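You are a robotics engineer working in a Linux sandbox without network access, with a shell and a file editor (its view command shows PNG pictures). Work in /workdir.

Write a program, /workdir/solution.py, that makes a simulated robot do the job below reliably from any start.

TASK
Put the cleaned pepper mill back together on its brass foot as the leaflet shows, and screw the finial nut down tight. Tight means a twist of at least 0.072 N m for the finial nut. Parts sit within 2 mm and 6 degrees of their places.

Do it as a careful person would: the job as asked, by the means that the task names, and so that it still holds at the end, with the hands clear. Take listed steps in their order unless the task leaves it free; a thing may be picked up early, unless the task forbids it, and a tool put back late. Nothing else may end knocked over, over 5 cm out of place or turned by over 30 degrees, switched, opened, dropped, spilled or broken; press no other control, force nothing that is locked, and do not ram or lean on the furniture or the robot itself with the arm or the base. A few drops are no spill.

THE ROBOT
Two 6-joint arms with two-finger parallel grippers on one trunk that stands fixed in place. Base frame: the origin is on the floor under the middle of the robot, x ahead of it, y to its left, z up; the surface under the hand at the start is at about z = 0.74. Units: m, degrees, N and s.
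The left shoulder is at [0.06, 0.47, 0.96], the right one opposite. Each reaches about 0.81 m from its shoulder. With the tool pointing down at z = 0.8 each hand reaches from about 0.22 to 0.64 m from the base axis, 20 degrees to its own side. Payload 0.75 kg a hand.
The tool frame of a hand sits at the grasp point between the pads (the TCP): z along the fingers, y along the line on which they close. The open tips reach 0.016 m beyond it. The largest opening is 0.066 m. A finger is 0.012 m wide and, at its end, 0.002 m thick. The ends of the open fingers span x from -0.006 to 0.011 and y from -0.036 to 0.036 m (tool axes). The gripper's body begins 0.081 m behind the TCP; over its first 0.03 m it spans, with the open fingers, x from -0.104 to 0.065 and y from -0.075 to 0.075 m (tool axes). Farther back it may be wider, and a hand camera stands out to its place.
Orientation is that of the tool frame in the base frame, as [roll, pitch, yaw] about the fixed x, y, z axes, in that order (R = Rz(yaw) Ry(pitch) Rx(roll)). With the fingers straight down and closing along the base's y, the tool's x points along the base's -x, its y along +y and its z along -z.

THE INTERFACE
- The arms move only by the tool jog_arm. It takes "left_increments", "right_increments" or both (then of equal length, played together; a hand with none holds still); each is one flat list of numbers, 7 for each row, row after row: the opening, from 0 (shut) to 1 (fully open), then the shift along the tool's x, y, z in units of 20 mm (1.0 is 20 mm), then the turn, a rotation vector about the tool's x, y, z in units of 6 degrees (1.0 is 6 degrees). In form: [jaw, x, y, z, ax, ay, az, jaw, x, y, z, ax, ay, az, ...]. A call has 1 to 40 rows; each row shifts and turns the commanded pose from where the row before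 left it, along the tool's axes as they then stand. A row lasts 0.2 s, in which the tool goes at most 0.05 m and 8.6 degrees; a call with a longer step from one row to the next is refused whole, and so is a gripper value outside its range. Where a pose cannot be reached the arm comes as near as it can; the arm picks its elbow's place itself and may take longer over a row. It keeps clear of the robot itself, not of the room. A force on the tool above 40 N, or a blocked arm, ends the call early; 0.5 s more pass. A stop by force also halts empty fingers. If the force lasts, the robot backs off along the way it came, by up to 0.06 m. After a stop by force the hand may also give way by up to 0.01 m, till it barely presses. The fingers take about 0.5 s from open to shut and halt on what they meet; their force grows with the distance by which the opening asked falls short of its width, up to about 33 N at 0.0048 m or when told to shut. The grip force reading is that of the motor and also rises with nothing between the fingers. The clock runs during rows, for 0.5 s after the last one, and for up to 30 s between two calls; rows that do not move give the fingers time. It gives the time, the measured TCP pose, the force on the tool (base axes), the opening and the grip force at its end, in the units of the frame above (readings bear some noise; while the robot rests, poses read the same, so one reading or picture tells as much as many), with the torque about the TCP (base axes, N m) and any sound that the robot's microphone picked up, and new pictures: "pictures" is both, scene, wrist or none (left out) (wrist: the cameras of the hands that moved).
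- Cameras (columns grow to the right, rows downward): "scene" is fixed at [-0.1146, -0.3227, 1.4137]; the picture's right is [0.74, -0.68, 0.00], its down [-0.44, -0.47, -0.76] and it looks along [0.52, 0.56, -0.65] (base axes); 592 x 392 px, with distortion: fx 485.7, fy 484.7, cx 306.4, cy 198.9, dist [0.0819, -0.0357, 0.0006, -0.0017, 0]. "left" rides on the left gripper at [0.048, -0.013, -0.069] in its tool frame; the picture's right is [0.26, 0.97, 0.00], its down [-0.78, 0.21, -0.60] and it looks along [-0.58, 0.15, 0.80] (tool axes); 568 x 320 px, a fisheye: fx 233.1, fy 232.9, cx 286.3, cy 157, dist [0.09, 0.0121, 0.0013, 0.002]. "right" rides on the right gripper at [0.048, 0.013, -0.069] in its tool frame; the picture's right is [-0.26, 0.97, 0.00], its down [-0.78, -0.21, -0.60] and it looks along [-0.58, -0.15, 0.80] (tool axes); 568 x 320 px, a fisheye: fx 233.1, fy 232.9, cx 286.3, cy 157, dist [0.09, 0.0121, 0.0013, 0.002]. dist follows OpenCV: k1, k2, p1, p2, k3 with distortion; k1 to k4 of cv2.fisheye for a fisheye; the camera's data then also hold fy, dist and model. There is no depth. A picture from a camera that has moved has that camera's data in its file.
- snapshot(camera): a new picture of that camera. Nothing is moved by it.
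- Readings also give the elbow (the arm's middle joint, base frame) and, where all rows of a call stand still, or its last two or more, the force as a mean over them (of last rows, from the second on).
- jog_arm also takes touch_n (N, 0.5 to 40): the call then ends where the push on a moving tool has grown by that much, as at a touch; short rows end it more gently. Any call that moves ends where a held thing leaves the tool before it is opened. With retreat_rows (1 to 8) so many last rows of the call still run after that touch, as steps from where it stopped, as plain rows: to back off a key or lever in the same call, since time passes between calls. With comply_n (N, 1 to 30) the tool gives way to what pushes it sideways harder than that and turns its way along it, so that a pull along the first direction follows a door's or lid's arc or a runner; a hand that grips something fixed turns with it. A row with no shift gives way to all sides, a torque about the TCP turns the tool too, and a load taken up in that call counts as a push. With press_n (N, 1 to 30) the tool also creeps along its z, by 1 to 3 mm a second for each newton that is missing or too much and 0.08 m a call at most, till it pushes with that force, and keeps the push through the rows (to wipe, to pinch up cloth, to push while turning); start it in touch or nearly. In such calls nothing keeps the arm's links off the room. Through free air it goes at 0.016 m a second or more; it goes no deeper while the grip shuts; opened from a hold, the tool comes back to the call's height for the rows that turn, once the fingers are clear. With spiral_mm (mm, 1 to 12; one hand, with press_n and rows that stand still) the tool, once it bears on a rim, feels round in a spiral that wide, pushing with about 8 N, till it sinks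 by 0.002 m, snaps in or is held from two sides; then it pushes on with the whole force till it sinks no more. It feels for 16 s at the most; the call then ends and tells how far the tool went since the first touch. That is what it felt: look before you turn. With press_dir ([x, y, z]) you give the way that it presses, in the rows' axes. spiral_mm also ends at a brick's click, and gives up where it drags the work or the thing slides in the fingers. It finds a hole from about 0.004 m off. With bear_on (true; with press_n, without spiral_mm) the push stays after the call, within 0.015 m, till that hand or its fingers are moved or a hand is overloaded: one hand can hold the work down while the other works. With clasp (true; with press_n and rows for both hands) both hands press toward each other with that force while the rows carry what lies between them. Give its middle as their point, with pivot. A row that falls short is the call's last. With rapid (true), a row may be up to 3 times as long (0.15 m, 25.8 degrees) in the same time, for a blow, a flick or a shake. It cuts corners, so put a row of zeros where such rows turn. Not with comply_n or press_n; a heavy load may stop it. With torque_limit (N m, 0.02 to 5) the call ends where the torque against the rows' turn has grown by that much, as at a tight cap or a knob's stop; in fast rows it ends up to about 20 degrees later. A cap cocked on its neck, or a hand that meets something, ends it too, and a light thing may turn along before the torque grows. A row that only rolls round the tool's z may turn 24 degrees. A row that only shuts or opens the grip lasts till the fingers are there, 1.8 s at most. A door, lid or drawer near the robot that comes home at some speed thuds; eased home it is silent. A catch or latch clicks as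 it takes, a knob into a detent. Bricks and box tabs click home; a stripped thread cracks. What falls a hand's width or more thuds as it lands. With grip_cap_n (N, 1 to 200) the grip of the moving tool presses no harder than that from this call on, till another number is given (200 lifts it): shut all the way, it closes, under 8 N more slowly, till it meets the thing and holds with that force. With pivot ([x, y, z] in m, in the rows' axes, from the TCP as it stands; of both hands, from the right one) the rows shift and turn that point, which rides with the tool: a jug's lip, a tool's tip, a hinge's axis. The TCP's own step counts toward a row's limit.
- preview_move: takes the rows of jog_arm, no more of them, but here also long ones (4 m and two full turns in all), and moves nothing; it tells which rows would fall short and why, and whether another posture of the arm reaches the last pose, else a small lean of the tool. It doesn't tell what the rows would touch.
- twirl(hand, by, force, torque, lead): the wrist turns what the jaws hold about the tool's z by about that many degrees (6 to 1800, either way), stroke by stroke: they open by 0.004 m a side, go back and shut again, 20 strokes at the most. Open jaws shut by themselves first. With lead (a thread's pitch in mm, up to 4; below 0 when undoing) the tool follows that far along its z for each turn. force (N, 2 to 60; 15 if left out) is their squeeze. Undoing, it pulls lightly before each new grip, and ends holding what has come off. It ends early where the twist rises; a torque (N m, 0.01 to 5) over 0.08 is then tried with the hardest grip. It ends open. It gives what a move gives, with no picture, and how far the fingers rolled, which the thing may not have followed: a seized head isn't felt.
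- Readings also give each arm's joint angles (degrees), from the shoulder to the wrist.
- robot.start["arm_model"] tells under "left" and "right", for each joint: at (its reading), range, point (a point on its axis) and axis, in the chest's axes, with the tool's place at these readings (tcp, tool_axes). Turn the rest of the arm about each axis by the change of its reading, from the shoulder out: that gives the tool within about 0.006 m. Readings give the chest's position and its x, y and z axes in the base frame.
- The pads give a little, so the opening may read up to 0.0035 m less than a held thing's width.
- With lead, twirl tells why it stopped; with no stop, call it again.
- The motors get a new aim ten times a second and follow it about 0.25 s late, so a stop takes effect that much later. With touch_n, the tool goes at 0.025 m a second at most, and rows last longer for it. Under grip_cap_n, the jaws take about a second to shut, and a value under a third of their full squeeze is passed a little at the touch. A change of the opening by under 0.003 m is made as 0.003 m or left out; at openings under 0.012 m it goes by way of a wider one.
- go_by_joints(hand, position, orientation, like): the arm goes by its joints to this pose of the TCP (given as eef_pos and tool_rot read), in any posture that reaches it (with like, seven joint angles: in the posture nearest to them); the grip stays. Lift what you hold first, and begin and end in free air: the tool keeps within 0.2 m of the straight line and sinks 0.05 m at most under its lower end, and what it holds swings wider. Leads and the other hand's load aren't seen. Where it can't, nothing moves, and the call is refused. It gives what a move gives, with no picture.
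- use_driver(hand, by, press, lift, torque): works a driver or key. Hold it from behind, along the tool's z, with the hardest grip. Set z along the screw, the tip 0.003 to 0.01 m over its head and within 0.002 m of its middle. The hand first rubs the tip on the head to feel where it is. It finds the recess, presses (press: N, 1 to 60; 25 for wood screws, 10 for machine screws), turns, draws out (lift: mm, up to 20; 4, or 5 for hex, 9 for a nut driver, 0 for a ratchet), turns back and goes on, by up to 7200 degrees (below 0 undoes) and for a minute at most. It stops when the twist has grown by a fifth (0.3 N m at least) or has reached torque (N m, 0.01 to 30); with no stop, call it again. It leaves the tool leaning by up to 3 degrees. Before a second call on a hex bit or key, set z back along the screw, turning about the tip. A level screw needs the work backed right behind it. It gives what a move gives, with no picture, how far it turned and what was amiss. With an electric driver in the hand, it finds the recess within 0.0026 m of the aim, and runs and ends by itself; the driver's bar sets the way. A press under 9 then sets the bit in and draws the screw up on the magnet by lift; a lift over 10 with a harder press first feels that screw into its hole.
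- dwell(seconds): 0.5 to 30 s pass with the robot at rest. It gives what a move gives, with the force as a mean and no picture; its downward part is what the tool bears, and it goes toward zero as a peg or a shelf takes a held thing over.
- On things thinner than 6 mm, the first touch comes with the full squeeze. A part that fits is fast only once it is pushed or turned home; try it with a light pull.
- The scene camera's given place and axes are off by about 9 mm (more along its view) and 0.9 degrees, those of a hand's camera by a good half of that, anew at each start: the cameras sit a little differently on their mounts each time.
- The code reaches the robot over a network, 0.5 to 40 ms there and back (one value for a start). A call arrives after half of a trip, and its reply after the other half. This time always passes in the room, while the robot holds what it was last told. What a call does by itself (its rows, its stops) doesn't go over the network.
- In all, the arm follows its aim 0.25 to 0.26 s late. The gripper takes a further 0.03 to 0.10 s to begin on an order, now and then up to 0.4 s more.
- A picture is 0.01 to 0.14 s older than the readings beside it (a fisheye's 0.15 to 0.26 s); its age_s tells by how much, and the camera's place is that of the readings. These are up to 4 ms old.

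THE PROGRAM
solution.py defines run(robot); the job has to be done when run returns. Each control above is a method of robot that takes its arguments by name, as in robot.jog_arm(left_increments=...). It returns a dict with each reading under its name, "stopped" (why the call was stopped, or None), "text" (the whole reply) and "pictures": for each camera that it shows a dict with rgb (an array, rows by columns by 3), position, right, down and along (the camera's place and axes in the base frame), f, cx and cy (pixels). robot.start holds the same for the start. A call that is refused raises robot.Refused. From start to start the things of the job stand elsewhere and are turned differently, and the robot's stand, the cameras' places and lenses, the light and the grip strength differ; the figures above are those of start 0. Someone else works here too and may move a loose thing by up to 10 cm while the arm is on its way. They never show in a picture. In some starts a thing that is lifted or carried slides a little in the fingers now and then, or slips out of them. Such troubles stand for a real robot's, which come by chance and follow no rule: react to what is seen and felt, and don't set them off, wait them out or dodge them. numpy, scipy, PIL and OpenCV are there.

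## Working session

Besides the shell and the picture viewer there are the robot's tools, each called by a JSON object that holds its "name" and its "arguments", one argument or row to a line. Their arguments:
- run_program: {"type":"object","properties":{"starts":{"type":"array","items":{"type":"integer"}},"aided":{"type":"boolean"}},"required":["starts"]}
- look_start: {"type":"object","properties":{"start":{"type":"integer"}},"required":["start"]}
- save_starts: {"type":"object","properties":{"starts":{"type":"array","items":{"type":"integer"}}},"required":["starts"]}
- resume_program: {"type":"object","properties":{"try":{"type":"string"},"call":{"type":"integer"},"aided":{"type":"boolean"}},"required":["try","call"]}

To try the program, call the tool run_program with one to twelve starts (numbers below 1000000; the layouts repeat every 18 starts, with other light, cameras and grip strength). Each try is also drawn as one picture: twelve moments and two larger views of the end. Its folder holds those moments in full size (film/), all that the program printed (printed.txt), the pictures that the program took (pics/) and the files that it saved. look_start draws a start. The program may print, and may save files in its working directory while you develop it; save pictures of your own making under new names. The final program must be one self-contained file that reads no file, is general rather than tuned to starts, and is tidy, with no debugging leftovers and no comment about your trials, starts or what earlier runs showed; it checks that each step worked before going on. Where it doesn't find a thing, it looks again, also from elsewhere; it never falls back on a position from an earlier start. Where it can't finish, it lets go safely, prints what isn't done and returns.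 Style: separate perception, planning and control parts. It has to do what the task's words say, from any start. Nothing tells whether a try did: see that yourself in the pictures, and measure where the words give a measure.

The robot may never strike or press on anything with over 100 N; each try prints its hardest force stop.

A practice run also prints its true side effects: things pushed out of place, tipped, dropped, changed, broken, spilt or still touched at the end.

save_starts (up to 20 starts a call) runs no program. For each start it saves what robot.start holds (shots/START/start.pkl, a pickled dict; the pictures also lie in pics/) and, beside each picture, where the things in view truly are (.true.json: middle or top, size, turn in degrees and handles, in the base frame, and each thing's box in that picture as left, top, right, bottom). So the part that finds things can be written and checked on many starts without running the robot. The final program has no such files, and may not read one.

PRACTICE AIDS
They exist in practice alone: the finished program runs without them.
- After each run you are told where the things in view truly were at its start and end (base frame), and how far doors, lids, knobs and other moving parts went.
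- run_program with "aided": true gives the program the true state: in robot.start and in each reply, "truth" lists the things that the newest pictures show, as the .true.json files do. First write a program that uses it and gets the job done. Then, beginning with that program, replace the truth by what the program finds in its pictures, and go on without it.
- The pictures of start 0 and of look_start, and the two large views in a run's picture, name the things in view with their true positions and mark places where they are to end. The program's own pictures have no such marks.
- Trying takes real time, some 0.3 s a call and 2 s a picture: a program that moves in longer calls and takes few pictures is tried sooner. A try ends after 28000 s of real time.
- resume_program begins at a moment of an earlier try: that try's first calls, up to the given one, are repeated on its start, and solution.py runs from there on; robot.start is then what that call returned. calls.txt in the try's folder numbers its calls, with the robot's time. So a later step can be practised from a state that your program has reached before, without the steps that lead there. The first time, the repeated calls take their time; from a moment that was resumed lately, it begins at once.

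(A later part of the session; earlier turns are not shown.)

```bash
cd /workdir; cat src/g_planning.py
```

```text
from f_scene import *
# =====================================================================
# Planning: how to stand at a part, which way to go, where to build
# =====================================================================

TRAVEL_HEIGHT = 0.96
LOWEST_ON_SHAFT = 0.802         # with the tool any lower, the shaft would meet the gripper's body
TRUNK = 0.168                   # x of the robot's front
PAD_MIDDLE = 4 * MM             # tool x
TILTS = (0, 10, -10, 20, -20, 30, -30)      # degrees by which a hand may lean to reach a part
PARKING = {"left": np.array([0.33, 0.50, 1.04]), "right": np.array([0.33, -0.47, 1.04])}

# Boxes round the gripper's rail, motor, wrist and camera: low and high corners in tool axes (mm).
GRIPPER_BOXES = np.array([[(-24, -80, -105), (24, 80, -76)], [(-118, -24, -142), (-60, 24, -92)],
                          [(-60, -28, -200), (28, 28, -100)], [(24, -28, -100), (65, 28, -55)]]) * MM


@dataclass
class Stance:
    """How a hand stands to take a part or to let it go."""

    hand: str
    point: np.ndarray
    axes: np.ndarray
    spot: np.ndarray        # middle of the part's underside, in tool axes
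    room: float = 0.0       # least distance between the gripper and other things
    merit: float = 0.0


def opening(part):
    return min(0.066, max(part.width + 0.018, 0.032))


def gripper_boxes(gap):
    boxes = list(GRIPPER_BOXES)
    for front, back in itertools.pairwise(np.array([16, 8, -2, -14, -28, -44, -76]) * MM):
        taper = min(1, (FINGER_END - back) / 0.06)
        low, high = (-2 * MM - 0.026 * taper, gap / 2, back), (0.01 + 0.018 * taper, gap / 2 + 3 * MM + 0.027 * taper, front)
        boxes += [(low, high), np.sort(np.array([low, high]) * [1, -1, 1], axis=0)]
    return np.array(boxes)


def room(obstacles, boxes, poses):
    """Least distance, up to 0.05 m, between points and boxes that ride on the tool through the poses."""
    least = 0.05
    for point, axes in poses:
        local = (obstacles - point) @ axes
        local = local[((local > boxes[:, 0].min(0) - least) & (local < boxes[:, 1].max(0) + least)).all(1), None]
        least = np.maximum(boxes[:, 0] - local, local - boxes[:, 1]).max(2).min(initial=least)
    return least


def headroom(point, axes):
    """How far the gripper's body is above the table."""
    return point[2] + (GRIPPER_BOXES * axes[2]).min(1).sum(1).min() - TABLE


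def upright_tilt(fallen, axes):
    """The tilt at which a tool holds a part upright that it has taken, with these axes, as it lay."""
    x, _, z = axes.T @ fallen.axes[:, 2]
    return wrap(math.atan2(-x, -z), math.pi if fallen.part.two_sided else 2 * math.pi)


class Planner:
    def __init__(self, scene, models):
        self.scene, self.models = scene, models
        self.failures = []      # stances that have been tried and not carried through

    # ----- obstacles and reach

    def obstacles(self, without=None, mill=None, built=None):
        """Points on all that a gripper must keep clear of; the mill may be thought of elsewhere or further built."""
        scene = self.scene
        front, middle = scene.leaflet
        z, y = grid(np.arange(0, scene.LEAFLET_HEIGHT + 0.01, 0.01), np.linspace(-0.5, 0.5, 43) * (scene.LEAFLET_WIDTH + 0.02)).T
        points = [np.c_[front + scene.LEAFLET_LEAN * z, middle + y, TABLE + z],
                  grid([TRUNK], np.arange(-0.6, 0.6, 0.015), [0.77, 0.8, 0.825])]
        points += [cylinder(at_height(SHOULDER[hand], 0.83), 0.055, 0.17) for hand in HANDS]
        for part, mark in scene.marks.items():
            if part is not without and part not in PARTS[1:built or 0]:
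                points += scene.solids(part, mill if part is FOOT and mill is not None else mark.place, built=built)
        return np.concatenate(points)

    def above(self, hand, point, axes):
        """Where the tool gets to the travelling height: straight above the point or, at a stretch, further in."""
        model = self.models[hand]
        bearing, distance = model.polar(point)
        for inward in np.arange(0, 0.2, 0.01):
            top = model.from_polar(bearing, distance - inward, max(point[2], TRAVEL_HEIGHT))
            if model.joints(top, axes, 2 * DEG) is not None:
                return top
        return None

    def way_up(self, hand, point, axes, clear=0.05):
        """Corners of the way from a point straight up by `clear` and on to the travelling height; None if out of reach."""
        corners = [point, point + UP * clear]
        if any(self.models[hand].joints(corner, axes, 3 * DEG) is None for corner in corners):
            return None
        top = self.above(hand, corners[1], axes)
        return None if top is None else corners + [top]

    def way_out(self, hand, point, axes):
        """Corners of a way up from wherever the tool has stopped."""
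        for clear in (TABLE + SHAFT_TOP + 0.07 - point[2], 0.05, 0.02, 0):
            corner = point + UP * max(clear, 0)
            top = self.above(hand, corner, axes)
            if top is not None and (clear == 0 or self.models[hand].joints(corner, axes) is not None):
                return [corner, top]
        raise Trouble("the %s arm finds no way up" % hand)

    def builds(self, hand, place):
        """Whether a hand can put parts on a mill at this place."""
        model = self.models[hand]
        axes = tool_axes(model.polar(place)[0])
        return model.polar(place)[1] > 0.28 and model.joints(at_height(place, TRAVEL_HEIGHT), axes, 5 * DEG) is not None

    def builders(self):
        return [hand for hand in HANDS if FOOT in self.scene.marks and self.builds(hand, self.scene.place(FOOT))]

    # ----- stances

    def stance(self, hand, place, choices, gap, obstacles):
        """The best of some (axes, spot) for standing at a place; None if none is in reach."""
        model, boxes, best = self.models[hand], gripper_boxes(gap), None
        bearing, distance = model.polar(place)
        apart = np.hypot(*(obstacles - place)[:, :2].T)
        for axes, spot in choices:
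            way, (yaw, tilt) = self.way_up(hand, place - axes @ spot, axes), yaw_and_tilt(axes)
            if way is None or abs(wrap(yaw - bearing)) > 167 * DEG:
                continue
            points = [*np.linspace(way[0], way[1], 3), *np.linspace(way[1], way[2], 5)[1:]]
            free = room(obstacles[apart < 0.22 + 0.1 * abs(tilt)], boxes, [(point, axes) for point in points])
            if abs(tilt) > 31 * DEG:
                forearm = model.forearm(model.joints(way[0], axes))
                free = min(free, headroom(way[0], axes), cdist(forearm, obstacles).min() - 0.04, forearm[0, 0] - TRUNK - 0.04)
            failed = sum(norm(s.point - way[0]) < 0.02 and norm(s.axes - axes) < 0.4 for s in self.failures)
            merit = (min(free, 0.008) + 0.3 * min(free, 0.02) - 1.2 * MM * abs(wrap(yaw - bearing)) - 0.008 * abs(tilt)
                     - 0.03 * max(0, distance - 0.5) - 0.004 * failed)
            if best is None or merit > best.merit:
                best = Stance(hand, way[0], axes, spot, free, merit)
        return best

    def yaws(self, hand, place):
        return self.models[hand].polar(place)[0] + np.arange(-165, 166, 15) * DEG

    def grasp(self, part, place, hands, tilts=(0,), obstacles=None):
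        """The best stance for taking a part from a place; None if there is no safe one."""
        obstacles = self.obstacles(without=part) if obstacles is None else obstacles
        end = np.array([1 * MM if part is NUT else PAD_MIDDLE, 0, FINGER_END])
        stances = []
        for hand, tilt in itertools.product(hands, np.array(tilts) * DEG):
            spot = end - tool_axes(0, tilt).T @ UP * (part.grip[2] + 3 * MM * abs(math.sin(tilt)))
            choices = [(tool_axes(yaw, tilt), spot) for yaw in self.yaws(hand, place)]
            stances.append(self.stance(hand, place, choices, opening(part), obstacles))
        return max((s for s in stances if s and s.room > 3 * MM), key=lambda s: s.merit, default=None)

    def any_grasp(self, part):
        stance = self.grasp(part, self.scene.place(part), HANDS, TILTS)
        if not stance:
            raise Trouble("no hand can get at the %s" % part.name)
        return stance

    def fallen_grasp(self, fallen):
        """A stance for taking a fallen part across its waist, leaning so that the hand can then turn it upright."""
        place, obstacles, stances = self.scene.place(fallen.part), self.obstacles(without=fallen.part), []
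        for hand, tilt in itertools.product(HANDS, np.array([-35, -25, -12, 0, 12, 25, 35, 45]) * DEG):
            depth = np.clip((fallen.grip[2] - 1.5 * MM - 5 * MM * abs(math.sin(tilt))) / math.cos(tilt), 2 * MM, 10 * MM)
            for yaw in self.yaws(hand, place)[::2] if fallen.inverted else fallen.heading + np.array([0, math.pi]):
                axes = tool_axes(yaw, tilt)
                spot = np.array([PAD_MIDDLE, 0, FINGER_END - depth]) - axes.T @ fallen.grip
                stance = self.stance(hand, place, [(axes, spot)], opening(fallen), obstacles)
                if stance and stance.room > 3 * MM:
                    stances.append(replace(stance, merit=stance.merit - 0.03 * abs(upright_tilt(fallen, axes) - 10 * DEG)))
        if not stances:
            raise Trouble("no hand can get at the %s as it lies" % fallen.name)
        return max(stances, key=lambda stance: stance.merit)

    def righting(self, fallen, held):
        """A stance that lets a fallen part go as near to upright as the hand can turn it, and as low as it can."""
        part, upright, waist = fallen.part, upright_tilt(fallen, held.axes), held.spot + held.axes.T @ fallen.grip
        options = []
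        for tilt in {np.clip(upright, -limit, limit) for limit in np.arange(30, 76, 5) * DEG}:
            axes, level = tool_axes(0, tilt), Fallen(part, abs(upright - tilt), 0).grip[2]
            drop = max(0, 0.012 - headroom(UP * (TABLE + level) - axes @ waist, axes))
            options.append((abs(upright - tilt) / DEG + 0.5 * drop / MM, tilt, waist - axes.T @ UP * (level + drop)))
        obstacles = self.obstacles(without=part)
        for _, tilt, spot in sorted(options, key=lambda option: option[0]):
            for place in self.roomy_places(part, [held.hand], held.point, 0.1)[:25]:
                choices = [(tool_axes(yaw, tilt), spot) for yaw in self.yaws(held.hand, place)]
                stance = self.stance(held.hand, place, choices, opening(fallen), obstacles)
                if stance and stance.room > 0.01:
                    return stance
        raise Trouble("there is no room to stand the %s up" % part.name)

    def setting(self, part, place, held):
        """The best stance for setting a part down as it is held; None if there is no safe one."""
        tilt = yaw_and_tilt(held.axes)[1]
        choices = [(tool_axes(yaw, tilt), held.spot) for yaw in self.yaws(held.hand, place)]
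        best = self.stance(held.hand, place, choices, opening(part), self.obstacles(without=part))
        return best if best and best.room > 5 * MM else None

    def threading(self, hand, part, spot, turns=range(-105, 106, 15)):
        """The tool's pose for a look at the mill past a held part, turned to leave room for putting the part on."""
        place, boxes = self.scene.place(FOOT), gripper_boxes(opening(part))
        obstacles, bearing = self.obstacles(without=FOOT), self.models[hand].polar(place)[0]
        lowest = at_height(place, max(LOWEST_ON_SHAFT, TABLE + part.seat + spot[2]))
        twists = np.linspace(-60, 60, 7) * DEG if part.keyed else [0]
        for aside in np.array([1, 0.5, 0]) * part.radius:
            poses = [(place + UP * (SHAFT_TOP + 0.022) - axes @ (spot + [aside, 0, 0]), axes)
                     for axes in (tool_axes(bearing + turn * DEG) for turn in sorted(turns, key=abs))]
            poses = [pose for pose in poses if self.way_up(hand, *pose, clear=0)]
            if poses:
                return max(poses, key=lambda pose: min(0.02, room(obstacles, boxes, [(lowest, rot_z(t) @ pose[1]) for t in twists])))
        raise Trouble("the mill is out of the %s arm's reach" % hand)

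    def views(self, hand, place, aside, height):
        """Poses, so far aside of a place and above it, from which a hand's camera sees it from different sides."""
        bearing, obstacles, poses = self.models[hand].polar(place)[0], self.obstacles(), []
        for turn in (0, 110, -110, 55, -55, 160, -160):
            stance = self.stance(hand, place, [(tool_axes(bearing + turn * DEG), np.array([-aside, 0, height]))], 0.066, obstacles)
            if stance and stance.room > 0.012:
                poses.append((stance.point, stance.axes))
        return poses

    # ----- places

    def lookouts(self, near):
        """Places spread over the mat, the nearest first."""
        places = grid(*[np.arange(low + 0.06, high, 0.1) for low, high in WORK_AREA.T], [TABLE])
        return sorted((place for place in places if self.scene.margin(place) > 0), key=lambda place: norm(place - near))

    def open_places(self, part, spacing=0.02):
        """Places on the mat where a part could stand, and how far each is from the nearest other thing."""
        scene = self.scene
        places = grid(*[np.arange(low, high, spacing) for low, high in WORK_AREA.T], [TABLE])
        places = places[[scene.margin(place) > part.radius + 0.02 for place in places]]
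        apart = [np.linalg.norm(places - mark.place, axis=1) - other.radius - part.radius - 0.03 * (other is FOOT)
                 for other, mark in scene.marks.items() if other is not part]
        return places, np.min(apart, axis=0, initial=1)

    def foot_move(self):
        """A stance for taking the foot and the place to build at; None if the foot's own place serves best."""
        scene, here = self.scene, self.scene.place(FOOT)
        takers = {part: {hand for hand in HANDS if self.grasp(part, mark.place, [hand], obstacles=self.obstacles(part, here + UP))}
                  for part, mark in scene.marks.items() if part is not FOOT}

        def cost(place):
            hands = {hand for hand in HANDS if self.builds(hand, place)}
            beside_leaflet = abs(place[1] - scene.leaflet[1]) > scene.LEAFLET_WIDTH / 2 + 0.14
            if not hands or place[0] < 0.24 or place[0] > scene.leaflet[0] - 0.06 and not beside_leaflet:
                return math.inf
            crowding = sum(max(0, 0.085 + part.radius - norm(scene.place(part) - place)) for part in takers) / 0.03
            stretch = sum(max(0, self.models[hand].polar(place)[1] - 0.48) for hand in hands) / 0.3
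            return sum(not hands & able for able in takers.values()) + crowding + stretch + 2.5 * (place is not here)

        places, apart = self.open_places(FOOT, 0.01)
        stances = [self.grasp(FOOT, here, [hand], TILTS) for hand in HANDS]
        stances = sorted(filter(None, stances), key=lambda stance: -stance.merit)
        for site in sorted([here, *places[apart > 0.02]], key=cost):
            if cost(site) == math.inf:
                break
            if site is here:
                return None
            for stance in stances:
                setting = self.builds(stance.hand, site) and self.setting(FOOT, site, stance)
                if setting and setting.room > 0.012:
                    return stance, site
        raise Trouble("there is no place to build at")

    def roomy_places(self, part, hands, near, enough):
        """Open places for a part, first those with `enough` room that lie well within the reach of one of the hands."""
        places, apart = self.open_places(part)

        def merit(index):
            distance = min(self.models[hand].polar(places[index])[1] for hand in hands)
            return (min(apart[index], self.scene.margin(places[index]), enough) - 0.3 * max(0, distance - 0.48, 0.3 - distance)
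                    - 0.02 * norm(places[index] - near))

        return places[sorted(np.flatnonzero(apart > 0.015), key=merit, reverse=True)]

    def handover(self, part, held):
        """A stance that sets a held part down where a building hand can take it upright."""
        builders = self.builders() or HANDS
        for place in self.roomy_places(part, builders, held.point, 0.04):
            setting = self.models[held.hand].polar(place)[1] < 0.56 and self.setting(part, place, held)
            again = setting and self.grasp(part, place, builders)
            if again and again.room > 6 * MM:
                return setting
        raise Trouble("there is no room for the %s" % part.name)

    # ----- ways

    def route(self, hand, start, start_axes, goal, axes, load=None):
        """Poses that lead up to the travelling height, round the shoulder and down to the goal.

        load: corners of a box round what is carried, in tool axes
        """
        model, boxes = self.models[hand], gripper_boxes(0.066)
        if load is not None:
            boxes = np.concatenate([boxes, [load]])
        tops = self.above(hand, start, start_axes), self.above(hand, goal, axes)
        if tops[0] is None or tops[1] is None:
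            raise Trouble("a place is out of the %s arm's reach" % hand)
        ends = []
        for top, (yaw, tilt) in zip(tops, map(yaw_and_tilt, (start_axes, axes))):
            bearing, distance = model.polar(top)
            ends.append(np.array([bearing, distance, top[2], wrap(yaw - bearing), tilt]))
        obstacles, ways = self.obstacles(), []
        for tilted, limit in [(1, 1.0), (1, 0.45), (1, 0.35), (0, 0.42)]:
            corners = [ends[0], *[np.minimum(end, [9, limit, 9, 9, 9]) * [1, 1, 1, 1, tilted] for end in ends], ends[1]]
            steps = np.concatenate([np.linspace(a, b, 10) for a, b in itertools.pairwise(corners)])
            poses = [(model.from_polar(*step[:3]), tool_axes(step[0] + step[3], step[4])) for step in steps]
            path = [model.joints(*pose) for pose in poses]
            if all(q is not None for q in path) and np.abs(np.diff(path, axis=0)).max() < 90 * DEG:
                ways.append((min(0.02, room(obstacles, boxes, poses)), tilted, limit, poses))
        if not ways:
            raise Trouble("no way is open to the %s arm" % hand)
        return max(ways)[-1] + [(goal, axes)]
```

```bash
cd /workdir; cat src/h_arm.py src/i_handling.py
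```

```text
from g_planning import *
# =====================================================================
# Control: one arm
# =====================================================================

ROLL = np.eye(6)[5]


class Arm:
    """Moves one arm in the calibrated frame, leading its soft joints by their sag and friction."""

    FULL_GAP = 0.066
    STIFFNESS = 220.0       # of shoulder and elbow, N m per radian

    def __init__(self, robot, hand):
        self.robot, self.hand = robot, hand
        self.read(robot.start)
        camera, (point, axes) = robot.start["pictures"][hand], forward(hand, self.q)
        self.model = ArmModel(hand, axes.T @ (camera["position"] - point),
                              axes.T @ np.column_stack([camera[name] for name in ("right", "down", "along")]))
        self.jaw = 1.0
        self.aim = self.q + self.lag(self.q)[0]
        self.ways = np.zeros(6)     # the direction in which each joint last moved

    # ----- readings

    def call(self, control, **arguments):
        try:
            return getattr(self.robot, control)(**arguments)
        except self.robot.Refused as refusal:
            raise Trouble("the robot has refused a call: %s" % refusal) from None

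    def read(self, reply):
        self.reply = reply
        axes = Rotation.from_euler("xyz", reply[self.hand + "_tool_rot"], degrees=True).as_matrix()
        q = inverse(self.hand, np.array(reply[self.hand + "_eef_pos"]), axes)
        self.q = self.q if q is None else q
        self.gap = reply[self.hand + "_finger_gap"]

    @property
    def pose(self):
        return self.model.tool(self.q)

    def place_of(self, spot, q=None):
        point, axes = self.model.tool(self.q if q is None else q)
        return point + axes @ spot

    def picture(self):
        return Picture(self.call("snapshot", camera=self.hand)["pictures"][self.hand], self.model, self.q, self.gap)

    # ----- commands

    @staticmethod
    def lag(q):
        """By how much the command leads a resting joint: the middle and half the width of its dead band."""
        forearm = FOREARM * math.sin(q[1] + q[2]) + 0.08 * math.sin(q[1] + q[2] + q[4])
        levers = np.array([0, 1.3 * (rot_y(q[1]) @ UPPER_ARM)[0] + forearm, forearm, 0, 0, 0])
        return -2.1 * DEG * levers, (np.array([0.26, 0.05, 0.13, 0.15, 0.15, 0.3]) + 1.35 * np.abs(levers)) * DEG

    def sync(self):
        """In free air, set the robot's command to the aim kept here, from which it slowly drifts."""
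        point, axes = forward(self.hand, self.aim)
        angles = Rotation.from_matrix(axes).as_euler("xyz", degrees=True)
        self.read(self.call("go_by_joints", hand=self.hand, position=point.tolist(), orientation=angles.tolist(),
                            like=[float(angle) for angle in self.reply[self.hand + "_joint angles"]]))

    def rows(self, start, end):
        """Rows of jog_arm that take the command from one set of joint angles to another."""
        (point, axes), (next_point, next_axes) = forward(self.hand, start), forward(self.hand, end)
        shift, turn = axes.T @ (next_point - point) / 0.02, rotation_vector(axes.T @ next_axes) / (6 * DEG)
        if norm(shift) > 2.4 or norm(turn) > (3.9 if np.array_equal(start[:5], end[:5]) else 1.4):
            return self.rows(start, (start + end) / 2) + self.rows((start + end) / 2, end)
        return [[self.jaw, *shift, *turn]]

    def send(self, aims, rest=1, **options):
        """Run the command through these joint angles and rest for some rows; raises Trouble at a stop."""
        aims = [self.aim, *aims]
        rows = [row for pair in itertools.pairwise(aims) for row in self.rows(*pair)] + [[self.jaw] + [0] * 6] * rest
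        self.aim = aims[-1]
        for first in range(0, len(rows), 40):
            flat = [float(value) for row in rows[first:first + 40] for value in row]
            self.read(self.call("jog_arm", **{self.hand + "_increments": flat}, pictures="none", **options))
            if self.reply["stopped"] or "out of reach" in self.reply["text"]:
                self.aim, self.ways = self.q + self.lag(self.q)[0], np.zeros(6)
                raise Trouble("the %s arm stopped: %s" % (self.hand, self.reply["stopped"] or "out of reach"))

    def follow(self, path, rest=1, steady=False):
        """Move the joints along a path; those that it leaves where they are keep their command.

        steady: a joint that goes on as it last went keeps the lead that it has now, which is finer in free air
        """
        sag, friction = self.lag(self.q)
        surplus = steady * np.clip(self.aim - self.q - sag - self.ways * friction, -0.5 * DEG, 0.5 * DEG)
        aims, aim, last = [], self.aim, self.q
        for q in path:
            sag, friction = self.lag(q)
            moves = np.abs(q - last) > 0.05 * DEG
            ways = np.where(moves, np.sign(q - last), self.ways)
            surplus, self.ways = surplus * (ways == self.ways), ways
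            aim, last = np.where(moves, q + sag + ways * friction + surplus, aim), np.where(moves, q, last)
            aims.append(aim)
        self.send(aims, rest)

    def relax(self):
        """Stop pushing."""
        self.ways = np.zeros(6)
        self.send([self.q + self.lag(self.q)[0]])

    def push(self, force):
        """Press straight down on what the tool rests on."""
        sag, friction = self.lag(self.q)
        tool = forward(self.hand, self.q)[0]
        elbow = (rot_y(self.q[1]) @ UPPER_ARM)[0]
        reach = self.model.polar(tool)[1]
        lead = sag + np.array([0, 1, 1, 0, 0, 0]) * friction + np.array([0, reach, reach - elbow, 0, 0, 0]) * force / self.STIFFNESS
        self.send(np.linspace(self.aim, self.q + lead, 5)[1:])

    def roll(self, angle, step=14 * DEG, **options):
        """Roll the wrist to this angle while the arm keeps its push; tells whether a torque limit has stopped it."""
        turn = angle - self.aim[5]
        self.ways[5] = np.sign(turn)
        try:
            self.send(np.linspace(self.aim, self.aim + turn * ROLL, math.ceil(abs(turn) / step) + 1)[1:], **options)
        except Trouble:
            if "torque" not in str(self.reply["stopped"]):
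                raise
            return True
        return False

    def grip(self, force):
        self.jaw = 0.0
        self.send([], rest=4, grip_cap_n=force)

    def open(self, gap):
        self.jaw = min(1.0, gap / self.FULL_GAP)
        self.send([], rest=2)

    # ----- moves

    def joint_path(self, poses, step):
        """Joint angles along straight lines through the poses, in even steps."""
        poses = [self.pose, *poses]
        turns = [rotation_vector(a.T @ b) for (_, a), (_, b) in itertools.pairwise(poses)]
        lengths = [max(norm(b[0] - a[0]) / step, norm(turn) / (6.5 * DEG), 1e-9) for a, b, turn in zip(poses, poses[1:], turns)]
        ends = np.cumsum(lengths)
        path = []
        for reached in np.linspace(0, ends[-1], math.ceil(ends[-1]) + 1)[1:]:
            leg = min(np.searchsorted(ends, reached), len(ends) - 1)
            share = 1 - (ends[leg] - reached) / lengths[leg]
            (point, axes), (next_point, _) = poses[leg:leg + 2]
            path.append(self.model.joints(point + (next_point - point) * share, axes @ rotation(turns[leg] * share), -DEG))
        if any(q is None for q in path):
            raise Trouble("a move leaves the %s arm's reach" % self.hand)
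        return path

    def move(self, poses, step=0.03, rest=1):
        self.follow(self.joint_path(poses, step), rest)

    def line(self, point, axes=None, step=0.015, rest=1):
        self.move([(point, self.pose[1] if axes is None else axes)], step, rest)

    def steered(self, q, target, spot):
        """Joint angles like q whose wrist brings a spot of the tool over the target and keeps the tool's heading."""
        place, axes = self.place_of(spot, q), self.model.tool(q)[1]
        slopes = []
        for nudge in 1e-4 * np.eye(6)[3:]:
            point, turned = self.model.tool(q + nudge)
            slopes.append([*(point + turned @ spot - place)[:2], rotation_vector(turned @ axes.T)[2]])
        return q + np.r_[0, 0, 0, np.linalg.solve(np.transpose(slopes) / 1e-4, [*(target - place)[:2], 0])]

    def trim(self, target, spot, tolerance, tries=4):
        """Bring a spot of the tool over the target by the wrist, whose steps are the finest."""
        for _ in range(tries):
            if norm((target - self.place_of(spot))[:2]) < tolerance:
                break
            self.follow([self.steered(self.q, target, spot)], steady=True)

    def sink(self, target, spot, steady=False):
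        """Move a spot of the tool down to the target, steering by the wrist; gives the height that it lacks."""
        point, axes = self.pose
        path = self.joint_path([(point + UP * (target - self.place_of(spot))[2], axes)], 4 * MM)
        self.follow([self.steered(q, target, spot) for q in path], steady=steady)
        return (self.place_of(spot) - target)[2]

    def wiggle(self, target, spot, radius, twists):
        """Shake a spot of the tool round the target and roll through the twists, while the arm keeps its push."""
        shakes = [radius * np.array([math.cos(2.4 * i), math.sin(2.4 * i), 0]) for i in range(len(twists) - 1)] + [0]
        self.follow([self.steered(self.q + ROLL * twist, target + shake, spot) for twist, shake in zip(twists, shakes)])
from h_arm import *
# =====================================================================
# Control: looking, taking and setting down
# =====================================================================

# Poses (x, y, z, yaw and tilt in degrees) from which the hands' cameras cover the table.
VIEWS = {"left": [(0.36, 0.38, 0.95, 45, -10), (0.44, 0.36, 0.96, 30, -5), (0.44, 0.22, 0.95, 45, -10),
                  (0.44, 0.12, 0.95, -45, 10), (0.37, 0.05, 0.95, 45, -10), (0.28, 0.05, 0.94, 0, -10),
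                  (0.26, 0.22, 0.97, 0, -10), (0.36, 0.28, 0.93, -85, -10)],
         "right": [(0.38, -0.14, 0.95, -60, -10), (0.44, -0.12, 0.96, -30, -10), (0.26, -0.04, 0.95, 0, -10),
                   (0.38, -0.05, 0.95, 20, 15), (0.44, -0.14, 0.97, 45, -10), (0.36, -0.14, 0.93, 85, -10)]}


class Handling:
    """Works with one arm at a time, while the other one is parked."""

    GRIP_FORCE = 22

    def __init__(self, robot):
        self.arms = {hand: Arm(robot, hand) for hand in HANDS}
        models = {hand: arm.model for hand, arm in self.arms.items()}
        self.scene = Scene(models)
        self.planner = Planner(self.scene, models)
        self.arm = None         # the arm at work
        self.hold = None        # the stance in which it has taken scene.held

    # ----- moving about

    def use(self, hand):
        if self.arm is not self.arms[hand]:
            self.park()
            self.arm = self.arms[hand]
        return self.arm

    def park(self):
        if self.arm:
            self.go(PARKING[self.arm.hand], DOWN)
            self.arm = None

    def go(self, point, axes):
        load = self.scene.held and np.array([self.load().min(0), self.load().max(0)])
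        *way, goal = self.planner.route(self.arm.hand, *self.arm.pose, point, axes, load)
        self.arm.move(way)
        self.arm.sync()
        self.check_hold()
        self.arm.move([goal], rest=2)
        self.check_hold()

    def load(self):
        """Points round the held part, in tool axes."""
        body = self.scene.body(self.scene.held)
        return self.hold.spot + cylinder(-UP * 2 * MM, body.radius + 2 * MM, body.height + 3 * MM) @ self.hold.axes

    def still_held(self):
        return self.arm.gap > self.scene.body(self.scene.held).width * 0.6

    def check_hold(self):
        if self.scene.held and not self.still_held():
            raise Trouble("the %s has left the fingers" % self.scene.held.name)

    def recover(self):
        """After a trouble, get the hand up into free air and see how things stand."""
        arm = self.arm
        if not arm:
            return
        arm.relax()
        if self.scene.held and not self.still_held():
            self.scene.lose(self.scene.held)
            self.scene.held = None
        if not self.scene.held:
            arm.open(max(arm.gap, 0.02) + 0.012)
        point, axes = arm.pose
        arm.move([(corner, axes) for corner in self.planner.way_out(arm.hand, point, axes)], step=0.01)
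        arm.sync()
        self.look()

    # ----- looking

    def survey(self):
        """Look the whole table over, which also calibrates the arms and their cameras."""
        for arm in self.arms.values():
            arm.sync()
            arm.move([(at_height(arm.pose[0], 1.04), arm.pose[1]), (PARKING[arm.hand], DOWN)], step=0.04)
        pictures = []
        for hand, arm in self.arms.items():
            for *point, yaw, tilt in VIEWS[hand]:
                arm.line(np.array(point), tool_axes(yaw * DEG, tilt * DEG), step=0.04, rest=2)
                pictures.append(arm.picture())
            fingers = [pictures[-1]]
            for gap in (0.046, 0.03, 0.017):
                arm.open(gap)
                fingers.append(arm.picture())
            arm.model.mount_at = arm.model.mount_at + find_mount(fingers)[0]
            arm.model.set_errors(arm.model.errors)
            arm.jaw = 1.0
            arm.move([(at_height(arm.pose[0], 0.97), arm.pose[1]), (PARKING[hand], DOWN)], step=0.04)
        for picture in pictures:
            picture.settle()
        self.scene.first_sight(pictures)

    def look(self):
        picture = self.arm.picture()
        if self.scene.held:
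            picture = picture.without([picture.from_tool(self.load())])
        self.scene.observe(picture)
        return picture

    def search(self, part):
        """Look the mat over, outward from the hand, if a part's place isn't known; tells whether it is known then."""
        scene = self.scene
        if part not in scene.marks:
            scene.lose(part)
            height = TRAVEL_HEIGHT - TABLE if scene.held or FOOT not in scene.marks else 0.11
            for place in self.planner.lookouts(self.arm.pose[0] if self.arm else PARKING["left"]):
                hands = [self.arm.hand] if scene.held else HANDS
                if self.view(hands, place, 0.02, height, 1) and part in scene.marks:
                    break
        return part in scene.marks

    def view(self, hands, place, aside, height, count):
        """Pictures of a place from up to `count` sides, by the hand that gets most of them."""
        views = {hand: self.planner.views(hand, place, aside, height)[:count] for hand in hands}
        hand = max(hands, key=lambda hand: (len(views[hand]), self.arms[hand] is self.arm))
        pictures = []
        for point, axes in views[hand]:
            self.use(hand).jaw = 0.0 if self.scene.held else 1.0
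            self.go(point, axes)
            pictures.append(self.look())
        return pictures

    def find(self, part):
        if not self.search(part):
            raise Trouble("the %s is not to be seen" % part.name)

    def examine(self, part):
        """Look closely at how a part lies that may have fallen."""
        height = FINGER_END + 0.03 + (SHAFT_TOP if part is FOOT else max(2 * part.radius, part.height))
        pictures = self.view(HANDS, self.scene.place(part), 0.045, height, 3)
        if not pictures:
            raise Trouble("no hand gets near the %s" % part.name)
        self.scene.judge(pictures, part)

    def sight(self, part, expected):
        """Where a part stands that should be close below the hand."""
        fit = self.scene.verify(self.look(), part)
        if fit.absent or norm(fit.place - expected) > 8 * MM:
            raise Trouble("the %s is not where it was" % part.name)
        return fit.place

    # ----- taking and setting down

    def take(self, part, stance):
        arm, axes, body = self.use(stance.hand), stance.axes, self.scene.body(part)
        arm.jaw = opening(body) / arm.FULL_GAP
        self.planner.failures.append(stance)
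        self.go(stance.point + UP * 0.05, axes)
        place = self.sight(part, stance.point + axes @ stance.spot)
        arm.line(place + UP * 0.014 - axes @ stance.spot, axes, step=0.012, rest=2)
        place = self.sight(part, place)
        self.scene.doubt(part)
        self.close_on(body, place, stance.spot)
        self.planner.failures.pop()
        self.scene.unsure.discard(part)
        del self.scene.marks[part]
        self.lift(part, place, stance, 0.05)

    def close_on(self, body, place, spot, force=GRIP_FORCE):
        """From a little above, bring the open fingers round a part and grip it."""
        arm = self.arm
        target, end = place + body.grip, spot + arm.pose[1].T @ body.grip
        arm.trim(target, end, 1.2 * MM, 2)
        lack = arm.sink(target + UP * 3 * MM, end) + 3 * MM
        for _ in range(4):
            if 1.2 * MM < lack < 8 * MM:
                lack = arm.sink(target, end, steady=True)
        if lack > 3 * MM:
            raise Trouble("the fingers don't get down round the %s" % body.name)
        if lack < -2 * MM:
            arm.relax()
        arm.trim(target, end, 0.8 * MM)
        arm.grip(force)
        if abs(arm.gap - body.width) > (3 if body in PARTS else 5) * MM:
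            raise Trouble("the fingers have missed the %s" % body.name)

    def lift(self, part, place, stance, height):
        """See how a gripped part sits in the fingers and lift it."""
        arm = self.arm
        point, axes = arm.pose
        spot = axes.T @ (locate(arm.picture(), self.scene.body(part).shape, place, 3 * MM).place - point)
        self.scene.held, self.hold = part, Stance(arm.hand, point, stance.axes, spot)
        arm.line(point + UP * height, step=0.01)
        self.check_hold()

    def set_down(self, stance):
        arm, part = self.arm, self.scene.held
        body = self.scene.body(part)
        self.planner.failures.append(stance)
        self.go(stance.point + UP * 0.05, stance.axes)
        arm.line(stance.point + UP * 0.01, stance.axes, step=0.012)
        arm.sink(at_height(arm.place_of(stance.spot), TABLE - 3 * MM), stance.spot)
        self.check_hold()
        self.planner.failures.pop()
        self.scene.renew(part, arm.place_of(stance.spot))
        if body is not part:
            self.scene.doubt(part)
        self.let_go(body)
        arm.line(arm.pose[0] + UP * 0.05, step=0.012, rest=2)
        self.look()

    def let_go(self, body):
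        self.scene.held = None
        self.arm.relax()
        self.arm.open(opening(body))

    def stand_up(self, part):
        """See to it that a part stands upright at a known place, unless it is held upright."""
        scene = self.scene
        for _ in range(6):
            if not scene.held:
                self.find(part)
                if part in scene.unsure:
                    self.examine(part)
            if part not in scene.fallen:
                return
            if not scene.held:
                self.take(part, self.planner.fallen_grasp(scene.fallen[part]))
            self.set_down(self.planner.righting(scene.fallen[part], self.hold))
        raise Trouble("the %s doesn't stay upright" % part.name)

    def fetch(self, part):
        """Get a part, upright, into a hand that can put it on the mill."""
        scene, planner = self.scene, self.planner
        for _ in range(4):
            self.stand_up(part)
            if not scene.held:
                self.take(part, planner.grasp(part, scene.place(part), planner.builders()) or planner.any_grasp(part))
            if scene.stands(part) and self.hold.hand in planner.builders() and abs(yaw_and_tilt(self.hold.axes)[1]) < 5 * DEG:
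                return
            self.set_down(planner.handover(part, self.hold))
        raise Trouble("no building hand gets the %s" % part.name)
```

```bash
cd /workdir; cat src/j_job.py; cat dev/build.py dev/wrap.py dev/res.py dev/lg.py
```

```text
from i_handling import *
# =====================================================================
# Control: the job
# =====================================================================

class Job(Handling):
    TRIES = 8
    HARDEST_GRIP = 60
    STROKE, STROKES = 160, 14       # the wrist rolls so many degrees to each side, so many times at most
    SEATED = 3.5 * MM               # a part that is seen to lie higher than this doesn't sit

    def __init__(self, robot):
        super().__init__(robot)
        self.site = None            # where the foot is being carried
        self.threaded = None        # the last part that a hand has felt go over the shaft
        self.turns = 0.0            # of the nut
        self.push = 8               # N, on the nut in its last turn
        self.tight = False

    def run(self):
        try:
            self.survey()
            self.insist(self.place_foot)
            for part in PARTS[1:]:
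                self.insist(self.fit, part)
            self.insist(self.tighten)
            self.insist(self.park)
            print("The mill is together and its nut is tight.")
        except Trouble as trouble:
            self.give_up(trouble)

    def insist(self, step, *arguments):
        """Do a step, beginning it anew from free air after each trouble."""
        for attempt in range(self.TRIES):
            try:
                if attempt:
                    self.recover()
                return step(*arguments)
            except Trouble as trouble:
                if attempt == self.TRIES - 1:
                    raise
                print("Trying again, since %s." % trouble)

    def give_up(self, trouble):
        def put_away():
            if self.scene.held:
                self.set_down(self.planner.handover(self.scene.held, self.hold))

        for step in (self.recover, put_away, self.park):
            with contextlib.suppress(Trouble):
                self.insist(step)
        undone = ["fit the " + part.name for part in PARTS[self.scene.built:]] + ["tighten the nut"] * (not self.tight)
        print("Giving up, since %s. Not done: %s." % (trouble, ", ".join(undone) or "clear the hands away"))

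    # ----- building

    def place_foot(self):
        """Have the foot stand where there is room to build and the hands reach it."""
        self.stand_up(FOOT)
        if not self.scene.held:
            move = self.planner.foot_move()
            if not move:
                return
            stance, self.site = move
            self.take(FOOT, stance)
        self.set_down(self.planner.setting(FOOT, self.site, self.hold) or self.hold)
        self.sight(FOOT, self.scene.place(FOOT))

    def fit(self, part):
        """Put the next part on the mill and see that it sits."""
        scene = self.scene
        if scene.held is not FOOT:
            self.find(FOOT)
        if scene.held is FOOT or not scene.held and not (scene.stands(FOOT) and self.planner.builders()):
            self.place_foot()
        if scene.held or self.threaded is not part and self.search(part):
            self.fetch(part)
            self.lower(part, self.align(part))
            scene.held, self.threaded = None, part
            if part is NUT:
                self.turns = 0.0
                self.stroke()
            self.let_go(part)
            scene.renew(FOOT)
            self.arm.line(at_height(self.arm.pose[0], 0.92), rest=2)
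        highest = (NUT_RESTS if part is NUT else part.seat) + self.SEATED
        height = self.inspect(part, highest)
        if height > highest:
            self.take_off(part, height)
            raise Trouble("the %s has stuck %.0f mm above its seat" % (part.name, (height - part.seat) / MM))
        scene.built += 1

    def align(self, part):
        """Bring the held part over the shaft's tip; gives where it now sits in the tool's axes."""
        arm, scene = self.arm, self.scene
        turns = [self.STROKE] if part is NUT else range(-105, 106, 15)
        point, axes = self.planner.threading(arm.hand, part, self.hold.spot, turns)
        self.go(point, axes)
        self.sight(FOOT, scene.place(FOOT))
        shaft = scene.place(FOOT)
        arm.line(shaft + UP * (SHAFT_TOP + 0.018) - axes @ self.hold.spot, axes, rest=2)
        self.check_hold()
        fit = locate_held(arm.picture(), part.shape, arm.place_of(self.hold.spot))
        spot = self.hold.spot = arm.pose[1].T @ (fit.place - arm.pose[0])
        arm.trim(shaft, spot, 1.5 * MM, 1)
        arm.sink(shaft + UP * (SHAFT_TOP + 7 * MM), spot)
        arm.trim(shaft, spot, 0.6 * MM)
        return spot

    def lower(self, part, spot):
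        """Take the held part as far down the shaft as the hand can go."""
        arm, shaft = self.arm, self.scene.place(FOOT)
        rest = NUT_RESTS if part is NUT else part.seat
        lowest = max(rest, LOWEST_ON_SHAFT - TABLE - spot[2])

        def height():
            return arm.place_of(spot)[2] - TABLE

        while height() > lowest + 2.5 * MM:
            goal = max(height() - (9 * MM if height() > 0.1 else 14 * MM), lowest - (5 * MM if lowest == rest else 0))
            arm.sink(shaft + UP * goal, spot)
            before = height()
            if before > max(goal + 4.5 * MM, lowest + 2.5 * MM) and not self.work_past(part, spot, before):
                if before > SHAFT_SQUARE - 8 * MM:
                    self.scene.doubt(part)
                    raise Trouble("the %s doesn't go over the shaft" % part.name)
                break
        self.check_hold()
        if lowest == rest:
            arm.sink(shaft + UP * (height() - 6 * MM), spot)
            arm.wiggle(shaft, spot, 1.2 * MM, 3 * DEG * np.sin(np.arange(9) * math.pi / 4))

    def work_past(self, part, spot, height):
        """Shake and twist the held part till it gets past what holds it up at this height; tells whether it did."""
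        if part.keyed and abs(height - SHAFT_SQUARE) < 6 * MM:
            shakes = [(radius * MM, np.linspace(0, twist, 14) * DEG)
                      for radius, twist in [(1.0, 22)] * 2 + [(1.2, -25)] * 4 + [(1.8, 25)] * 4]
        else:
            shakes = [(radius * MM, 4 * DEG * np.sin(np.arange(13) * math.pi / 4)) for radius in (1.2, 2.0, 2.8)]
        for radius, twists in shakes:
            self.arm.wiggle(self.scene.place(FOOT), spot, radius, twists)
            if self.arm.place_of(spot)[2] < TABLE + height - 2.5 * MM:
                return True
        return False

    def inspect(self, part, highest):
        """The height at which a part lies on the shaft; looks from further sides while that seems to be over `highest`."""
        scene, arm, heights = self.scene, self.use_builder(), []
        arm.jaw = 1.0
        for point, axes in self.planner.views(arm.hand, scene.place(FOOT), 0.1, 0.17)[:3]:
            self.go(point, axes)
            fit = locate_on_shaft(self.look(), scene.place(FOOT), part)
            print("# rise", part.name, "%.1f %.2f" % ((fit.place[2] - TABLE - part.seat) / MM, fit.strength))
            if not fit.absent if self.threaded is part else fit.good and fit.place[2] > TABLE + part.seat - 4.5 * MM:
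                heights.append(fit.place[2] - TABLE)
            if min(heights, default=math.inf) <= highest:
                break
        if part in scene.marks or not heights:
            self.threaded = None
            raise Trouble("the %s is not to be seen on the shaft" % part.name)
        return min(heights)

    def take_off(self, part, height):
        """Take a part that has stuck at this height off the shaft again."""
        arm, place = self.arm, self.scene.place(FOOT) + UP * height
        spot = np.array([PAD_MIDDLE, 0, FINGER_END + part.grip[2]])
        point, axes = self.planner.threading(arm.hand, part, spot)
        if place[2] + spot[2] < LOWEST_ON_SHAFT:
            return
        arm.jaw = opening(part) / arm.FULL_GAP
        self.go(point, axes)
        arm.move([(at_height(place, z) - axes @ spot, axes) for z in (TABLE + SHAFT_TOP + 0.02, place[2] + 0.014)], 0.012, 2)
        self.close_on(part, place, spot)
        self.threaded = None
        self.lift(part, place, Stance(arm.hand, point, axes, spot), SHAFT_TOP + 0.02 - height)

    def use_builder(self):
        hands = self.planner.builders() or [min(HANDS, key=lambda hand: norm(SHOULDER[hand] - self.scene.place(FOOT)))]
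        return self.arm if self.arm and self.arm.hand in hands else self.use(hands[0])

    # ----- the nut

    def tighten(self):
        """Turn the nut stroke by stroke till the wrist feels that it is tight."""
        scene = self.scene
        self.find(FOOT)
        arm = self.use_builder()
        spot = np.array([0.7 * MM, 0, FINGER_END + NUT.grip[2]])
        point, axes = self.planner.threading(arm.hand, NUT, spot, [self.STROKE])
        arm.jaw = opening(NUT) / arm.FULL_GAP
        self.go(point, axes)
        place = self.sight(FOOT, scene.place(FOOT))
        for _ in range(self.STROKES):
            if self.tight:
                break
            place = at_height(place, TABLE + max(NUT.seat, NUT_RESTS - PITCH * self.turns))
            arm.line(place + UP * 8 * MM - axes @ spot, axes, rest=2)
            fit = locate(arm.picture(), NUT.shape, place, 6 * MM)
            if fit.absent:
                raise Trouble("the %s is not on the shaft" % NUT.name)
            self.close_on(NUT, fit.place, spot, self.HARDEST_GRIP)
            self.stroke()
            place = arm.place_of(spot)
            scene.renew(FOOT, place)
            self.let_go(NUT)
            if not self.tight:
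                arm.roll(self.STROKE * DEG)
                arm.sync()
        if not self.tight:
            raise Trouble("the %s doesn't get tight" % NUT.name)
        arm.line(at_height(arm.pose[0], 0.92), rest=2)
        if self.inspect(NUT, NUT.seat + self.SEATED) > NUT.seat + self.SEATED:
            raise Trouble("the %s has bound above its seat" % NUT.name)

    def stroke(self):
        """Turn the held nut once through the wrist's range and, if it meets its seat, tight."""
        arm, start, end = self.arm, self.arm.q[5], -self.STROKE * DEG
        arm.push(4)
        stopped = arm.roll(end, torque_limit=0.05)
        self.turns += (start - arm.q[5]) / (2 * math.pi)
        print("# turns %.2f" % self.turns, stopped, arm.place_of([0, 0, FINGER_END]) * 1e3)
        if self.turns < 4 or not stopped and self.turns < 7:
            return
        # The mill stands free, so it takes a twist only as far as the push gives it friction on the mat.
        while not self.tight:
            if arm.aim[5] < end + 22 * DEG or arm.place_of([0, 0, FINGER_END])[2] < TABLE + NUT.seat + 3.5 * MM:
                return
            arm.push(self.push)
            self.tight = arm.roll(arm.aim[5] - 15 * DEG, 1.5 * DEG, torque_limit=1.3 * TIGHT)
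            print("# push", self.push, self.tight, arm.place_of([0, 0, FINGER_END]) * 1e3)
            self.push = min(self.push + 2 * (not self.tight), 16)
        arm.push(self.push)
        arm.roll(arm.aim[5] - 6 * DEG, 1.5 * DEG)


def run(robot):
    Job(robot).run()
import glob,re,sys
parts=[re.sub(r'\Afrom \w+ import \*\n','',open(f).read()).strip('\n') for f in sorted(glob.glob('/workdir/src/*.py'))]
open('/workdir/v/built.py','w').write('\n\n\n'.join(parts)+'\n')
if 'final' in sys.argv: open('/workdir/solution.py','w').write(re.sub(r'(?m)^ *print\("# .*\n','',open('/workdir/v/built.py').read()))
else: open('/workdir/solution.py','w').write("import sys;sys.path.insert(0,'/workdir/dev')\nimport wrap\ndef run(robot): wrap.go('/workdir/v/built.py',robot)\n")
"""development wrapper: logs calls, pictures and truth around the real program"""
import sys,pickle,traceback,glob,os,json;sys.path[:0]=['/workdir/dev']
import numpy as np
np.set_printoptions(precision=1,suppress=True,linewidth=200)
SKIP={'run','call','go','insist','_send','_picture','g','<lambda>','<module>','follow','move','send','picture','main','<listcomp>','resume','f'}
class Counted:
    def __init__(s,r,n=0): s.r=r;s.n=n;s.start=r.start;s.Refused=r.Refused
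    def __getattr__(s,k):
        def f(**a): s.n+=1;return getattr(s.r,k)(**a)
        return f
def dump(G,job,robot,name):
    class P(pickle.Pickler):
        def persistent_id(s,o):
            if isinstance(o,G['Part']): return o.name
            if o is robot: return 'robot'
    P(open('state_%s_%d.pkl'%(name.replace(' ',''),robot.n),'wb')).dump(job)
def load(G,robot,path):
    class U(pickle.Unpickler):
        def persistent_load(s,i): return robot if i=='robot' else [p for p in G['PARTS'] if p.name==i][0]
    return U(open(path,'rb')).load()
cur={}
def install(G,robot):
    LOG=[];Arm=G['Arm'];Job=G['Job'];cur['log']=LOG
    def where():
        return '/'.join(f.name for f in traceback.extract_stack()[:-2] if f.filename=='prog.py' and f.name not in SKIP)
    send=Arm.send;picture=Arm.picture;init=Job.__init__
    def _init(s,*a): init(s,*a);cur['job']=s
    def _send(s,*a,**k):
        try: return send(s,*a,**k)
        finally:
            j=cur['job'];r=s.reply
            LOG.append(dict(k='move',w=where(),h=s.hand,t=r['time'],n=robot.n,aim=s.aim,q=s.q,gap=s.gap,pose=s.pose,f=r[s.hand+'_ft_force'],mf=r.get(s.hand+'_mean force'),tq=r[s.hand+'_ft_torque'],built=j.scene.built,held=j.scene.held and j.scene.held.name,spot=j.hold and j.hold.spot))
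            x=[l[:110] for l in r['text'].split('\n') if not l.startswith(('time','left_','right_','chest','left joints','right joints','stops so far'))]
            if x: print('  ! %.0f'%r['time'],where(),x)
    def _picture(s):
        got={}
        class R:
            def snapshot(_,**k): got.update(robot.snapshot(**k));return got
        s.robot=R()
        try: p=picture(s)
        finally: s.robot=robot
        j=cur['job'];d=dict(got['pictures'][s.hand]);d['rgb']=G['cv2'].imencode('.png',d['rgb'])[1]
        tr={t['name']:t for t in got.get('truth',[])}
        LOG.append(dict(k='pic',w=where(),h=s.hand,t=s.reply['time'],n=robot.n,q=s.q,gap=s.gap,data=d,truth=tr,model=(s.model.mount_at,s.model.mount_axes,s.model.errors),built=j.scene.built,held=j.scene.held and j.scene.held.name,spot=j.hold and j.hold.spot,marks={p.name:m.place for p,m in j.scene.marks.items()},fallen={p.name:(f.tilt,f.heading) for p,f in j.scene.fallen.items()},note=cur.get('note')))
        return p
    Arm.send=_send;Arm.picture=_picture;Job.__init__=_init
    side=open('trace.txt','w')
    def now(): return max(A.reply['time'] for A in cur['job'].arms.values())
    def _print(*a):
        t=' '.join(map(str,a));print('%.0f'%now(),t,file=side,flush=True)
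        if not t.startswith(('turns','#')): print('%.0f'%now(),t,flush=True)
    G['print']=_print
    def trace(name,save=False):
        f=getattr(Job,name)
        def g(s,*a,**k):
            d=[x.name if hasattr(x,'name') else '%s yaw %.0f tilt %.0f room %.0f at %s'%(x.hand,*np.degrees(G['yaw_and_tilt'](x.axes)),x.room*1e3,np.round(x.point[:2]*100)) for x in a if hasattr(x,'name') or hasattr(x,'room')]
            if save: dump(G,s,robot,name+str(s.scene.built))
            else: _print('#',name,*d)
            return f(s,*a,**k)
        setattr(Job,name,g)
    for n in ('take','set_down','align','take_off','examine'):
        if hasattr(Job,n): trace(n)
    for n in ('fit','tighten','recover','place_foot'):
        if hasattr(Job,n): trace(n,True)
    return LOG
def go(path,robot,main=None,state=None):
    import types;m=types.ModuleType('prog');sys.modules['prog']=m;G=m.__dict__
    src=open(path).read();open('prog.py','w').write(src)
    robot=Counted(robot,int(state[:-4].split('_')[-1]) if state else 0)
    exec(compile(src,'prog.py','exec'),G);LOG=install(G,robot)
    try:
        if state: cur['job']=load(G,robot,state);main(G,cur['job'])
        elif main: main(G,robot)
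        else: G['run'](robot)
    except Exception as e: print('ENDED',repr(e),[(f.name,f.lineno) for f in traceback.extract_tb(e.__traceback__)[-4:]])
    finally:
        pickle.dump(LOG,open('log.pkl','wb'));print('calls',robot.n)
import sys,glob
run,state,mod=sys.argv[1:4]
f=sorted(glob.glob(f'/workdir/runs/{run}/state_{state}_*.pkl'),key=lambda f:int(f[:-4].split('_')[-1]))[int(sys.argv[4]) if len(sys.argv)>4 else 0]
open('/workdir/solution.py','w').write(f"import sys;sys.path.insert(0,'/workdir/dev')\nimport wrap,{mod}\ndef run(robot): wrap.go('/workdir/v/built.py',robot,{mod}.main,'{f}')\n")
print(run,'call',f[:-4].split('_')[-1])
import sys;sys.path[:0]=['/workdir/dev','/workdir/src']
from j_job import *
import pickle,mont,time,glob
np.set_printoptions(precision=2,suppress=True,linewidth=200)
BY={p.name:p for p in PARTS}
def log(run): return pickle.load(open(f'/workdir/runs/{run}/log.pkl','rb'))
def pic(r):
    m=ArmModel(r['h'],*r['model'][:2]);m.set_errors(r['model'][2]);d=dict(r['data']);d['rgb']=cv2.imdecode(d['rgb'],1)
    p=Picture(d,m,r['q'],r['gap']);p.r=r;return p
def pics(run,f=lambda r:True): return [pic(r) for r in log(run) if r['k']=='pic' and f(r)]
def crop(p,shape=None,place=None,centre=None,size=70,zoom=3,color=(0,0,255)):
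    c=p.project(place+UP*shape.height/2 if centre is None else centre).round().astype(int)
    im=cv2.copyMakeBorder(p.rgb[...,::-1],200,200,200,200,0);c=c.clip(-100,[660,410]);im=im[c[1]+200-size:c[1]+200+size,c[0]+200-size:c[0]+200+size]
    im=cv2.resize(im,None,fx=zoom,fy=zoom,interpolation=cv2.INTER_CUBIC)
    if shape:
        pts=shape.contours(p.eye-place,0.0025)[0]+place
        for u in (p.project(pts[p.shows(pts)])-c+size+0.5)*zoom-0.5: cv2.circle(im,tuple(u.round().astype(int)),1,color,-1)
    return im
```

```bash
cd /workdir; ls runs | tail -20; cat dev/c2.py; ls runs/029*; cat runs/029*28*/trace.txt | head -60
```

```text
024_start5
024_start7
024_start8
025_start27
025_start28
026_start0
026_start10
026_start12
026_start15
026_start3
026_start9
027_start3
028_start0
028_start10
028_start12
028_start15
028_start6
028_start9
029_start28
029_start6
from lg import *
run,t0,t1=sys.argv[1],float(sys.argv[2]),float(sys.argv[3])
for r in log(run):
    if t0<r['t']<t1:
        if r['k']=='move': print('%.0f'%r['t'],r['h'][0],r['w'][-24:].ljust(24),np.degrees(r['aim']-r['q']),np.degrees(r['q']).round(),(r['pose'][0]*1e3-[0,0,756]).round(1),r['f'],'%.1f'%(r['gap']*1e3))
        else: print('%.0f'%r['t'],'pic',r['w'][-24:],[(k,(np.array(v['centre'])*1e3).round(1),v['tilt']) for k,v in r['truth'].items() if k in sys.argv[4:]],[(k,(v*1e3).round(1)) for k,v in r['marks'].items() if k in sys.argv[4:]])
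runs/029_start28:
calls.txt
film
film.png
log.pkl
pics
printed.txt
prog.py
solution.py
state_fit1_102.pkl
state_fit1_142.pkl
state_fit1_160.pkl
state_fit1_165.pkl
state_fit1_170.pkl
state_fit1_175.pkl
state_fit1_180.pkl
state_fit1_66.pkl
state_place_foot1_46.pkl
state_recover1_137.pkl
state_recover1_155.pkl
state_recover1_160.pkl
state_recover1_165.pkl
state_recover1_170.pkl
state_recover1_175.pkl
state_recover1_180.pkl
state_recover1_98.pkl
trace.txt

runs/029_start6:
calls.txt
film
film.png
log.pkl
pics
printed.txt
prog.py
solution.py
state_fit10_502.pkl
state_fit1_70.pkl
state_fit2_115.pkl
state_fit3_151.pkl
state_fit4_213.pkl
state_fit5_276.pkl
state_fit6_317.pkl
state_fit7_355.pkl
state_fit8_394.pkl
state_fit8_415.pkl
state_fit9_463.pkl
state_place_foot1_46.pkl
state_recover8_410.pkl
state_tighten11_539.pkl
trace.txt
57 # take mill foot left yaw -67 tilt 10 room 50 at [30. -8.]
76 # set_down left yaw -47 tilt 10 room 49 at [29. 22.]
88 # take cone burr left yaw 19 tilt 0 room 20 at [36.  3.]
104 # align cone burr
141 Trying again, since the cone burr doesn't go over the shaft.
145 # set_down left yaw -49 tilt 0 room 20 at [27.  4.]
157 # examine cone burr
182 # take cone burr left yaw -49 tilt 0 room 20 at [27.  4.]
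200 # align cone burr
202 Trying again, since the left arm stopped: stopped in row 6 (left hand): the held thing left the tool; the commanded pose is now the measured one.
206 # examine cone burr
235 Trying again, since no hand can get at the cone burr as it lies.
243 Trying again, since no hand can get at the cone burr as it lies.
247 Trying again, since no hand can get at the cone burr as it lies.
251 Trying again, since no hand can get at the cone burr as it lies.
254 Trying again, since no hand can get at the cone burr as it lies.
270 Giving up, since no hand can get at the cone burr as it lies. Not done: fit the cone burr, fit the ring burr, fit the spring, fit the shaft guide, fit the tall barrel, fit the brass band, fit the short barrel, fit the drive plate, fit the mill head, fit the finial nut, tighten the nut.
```

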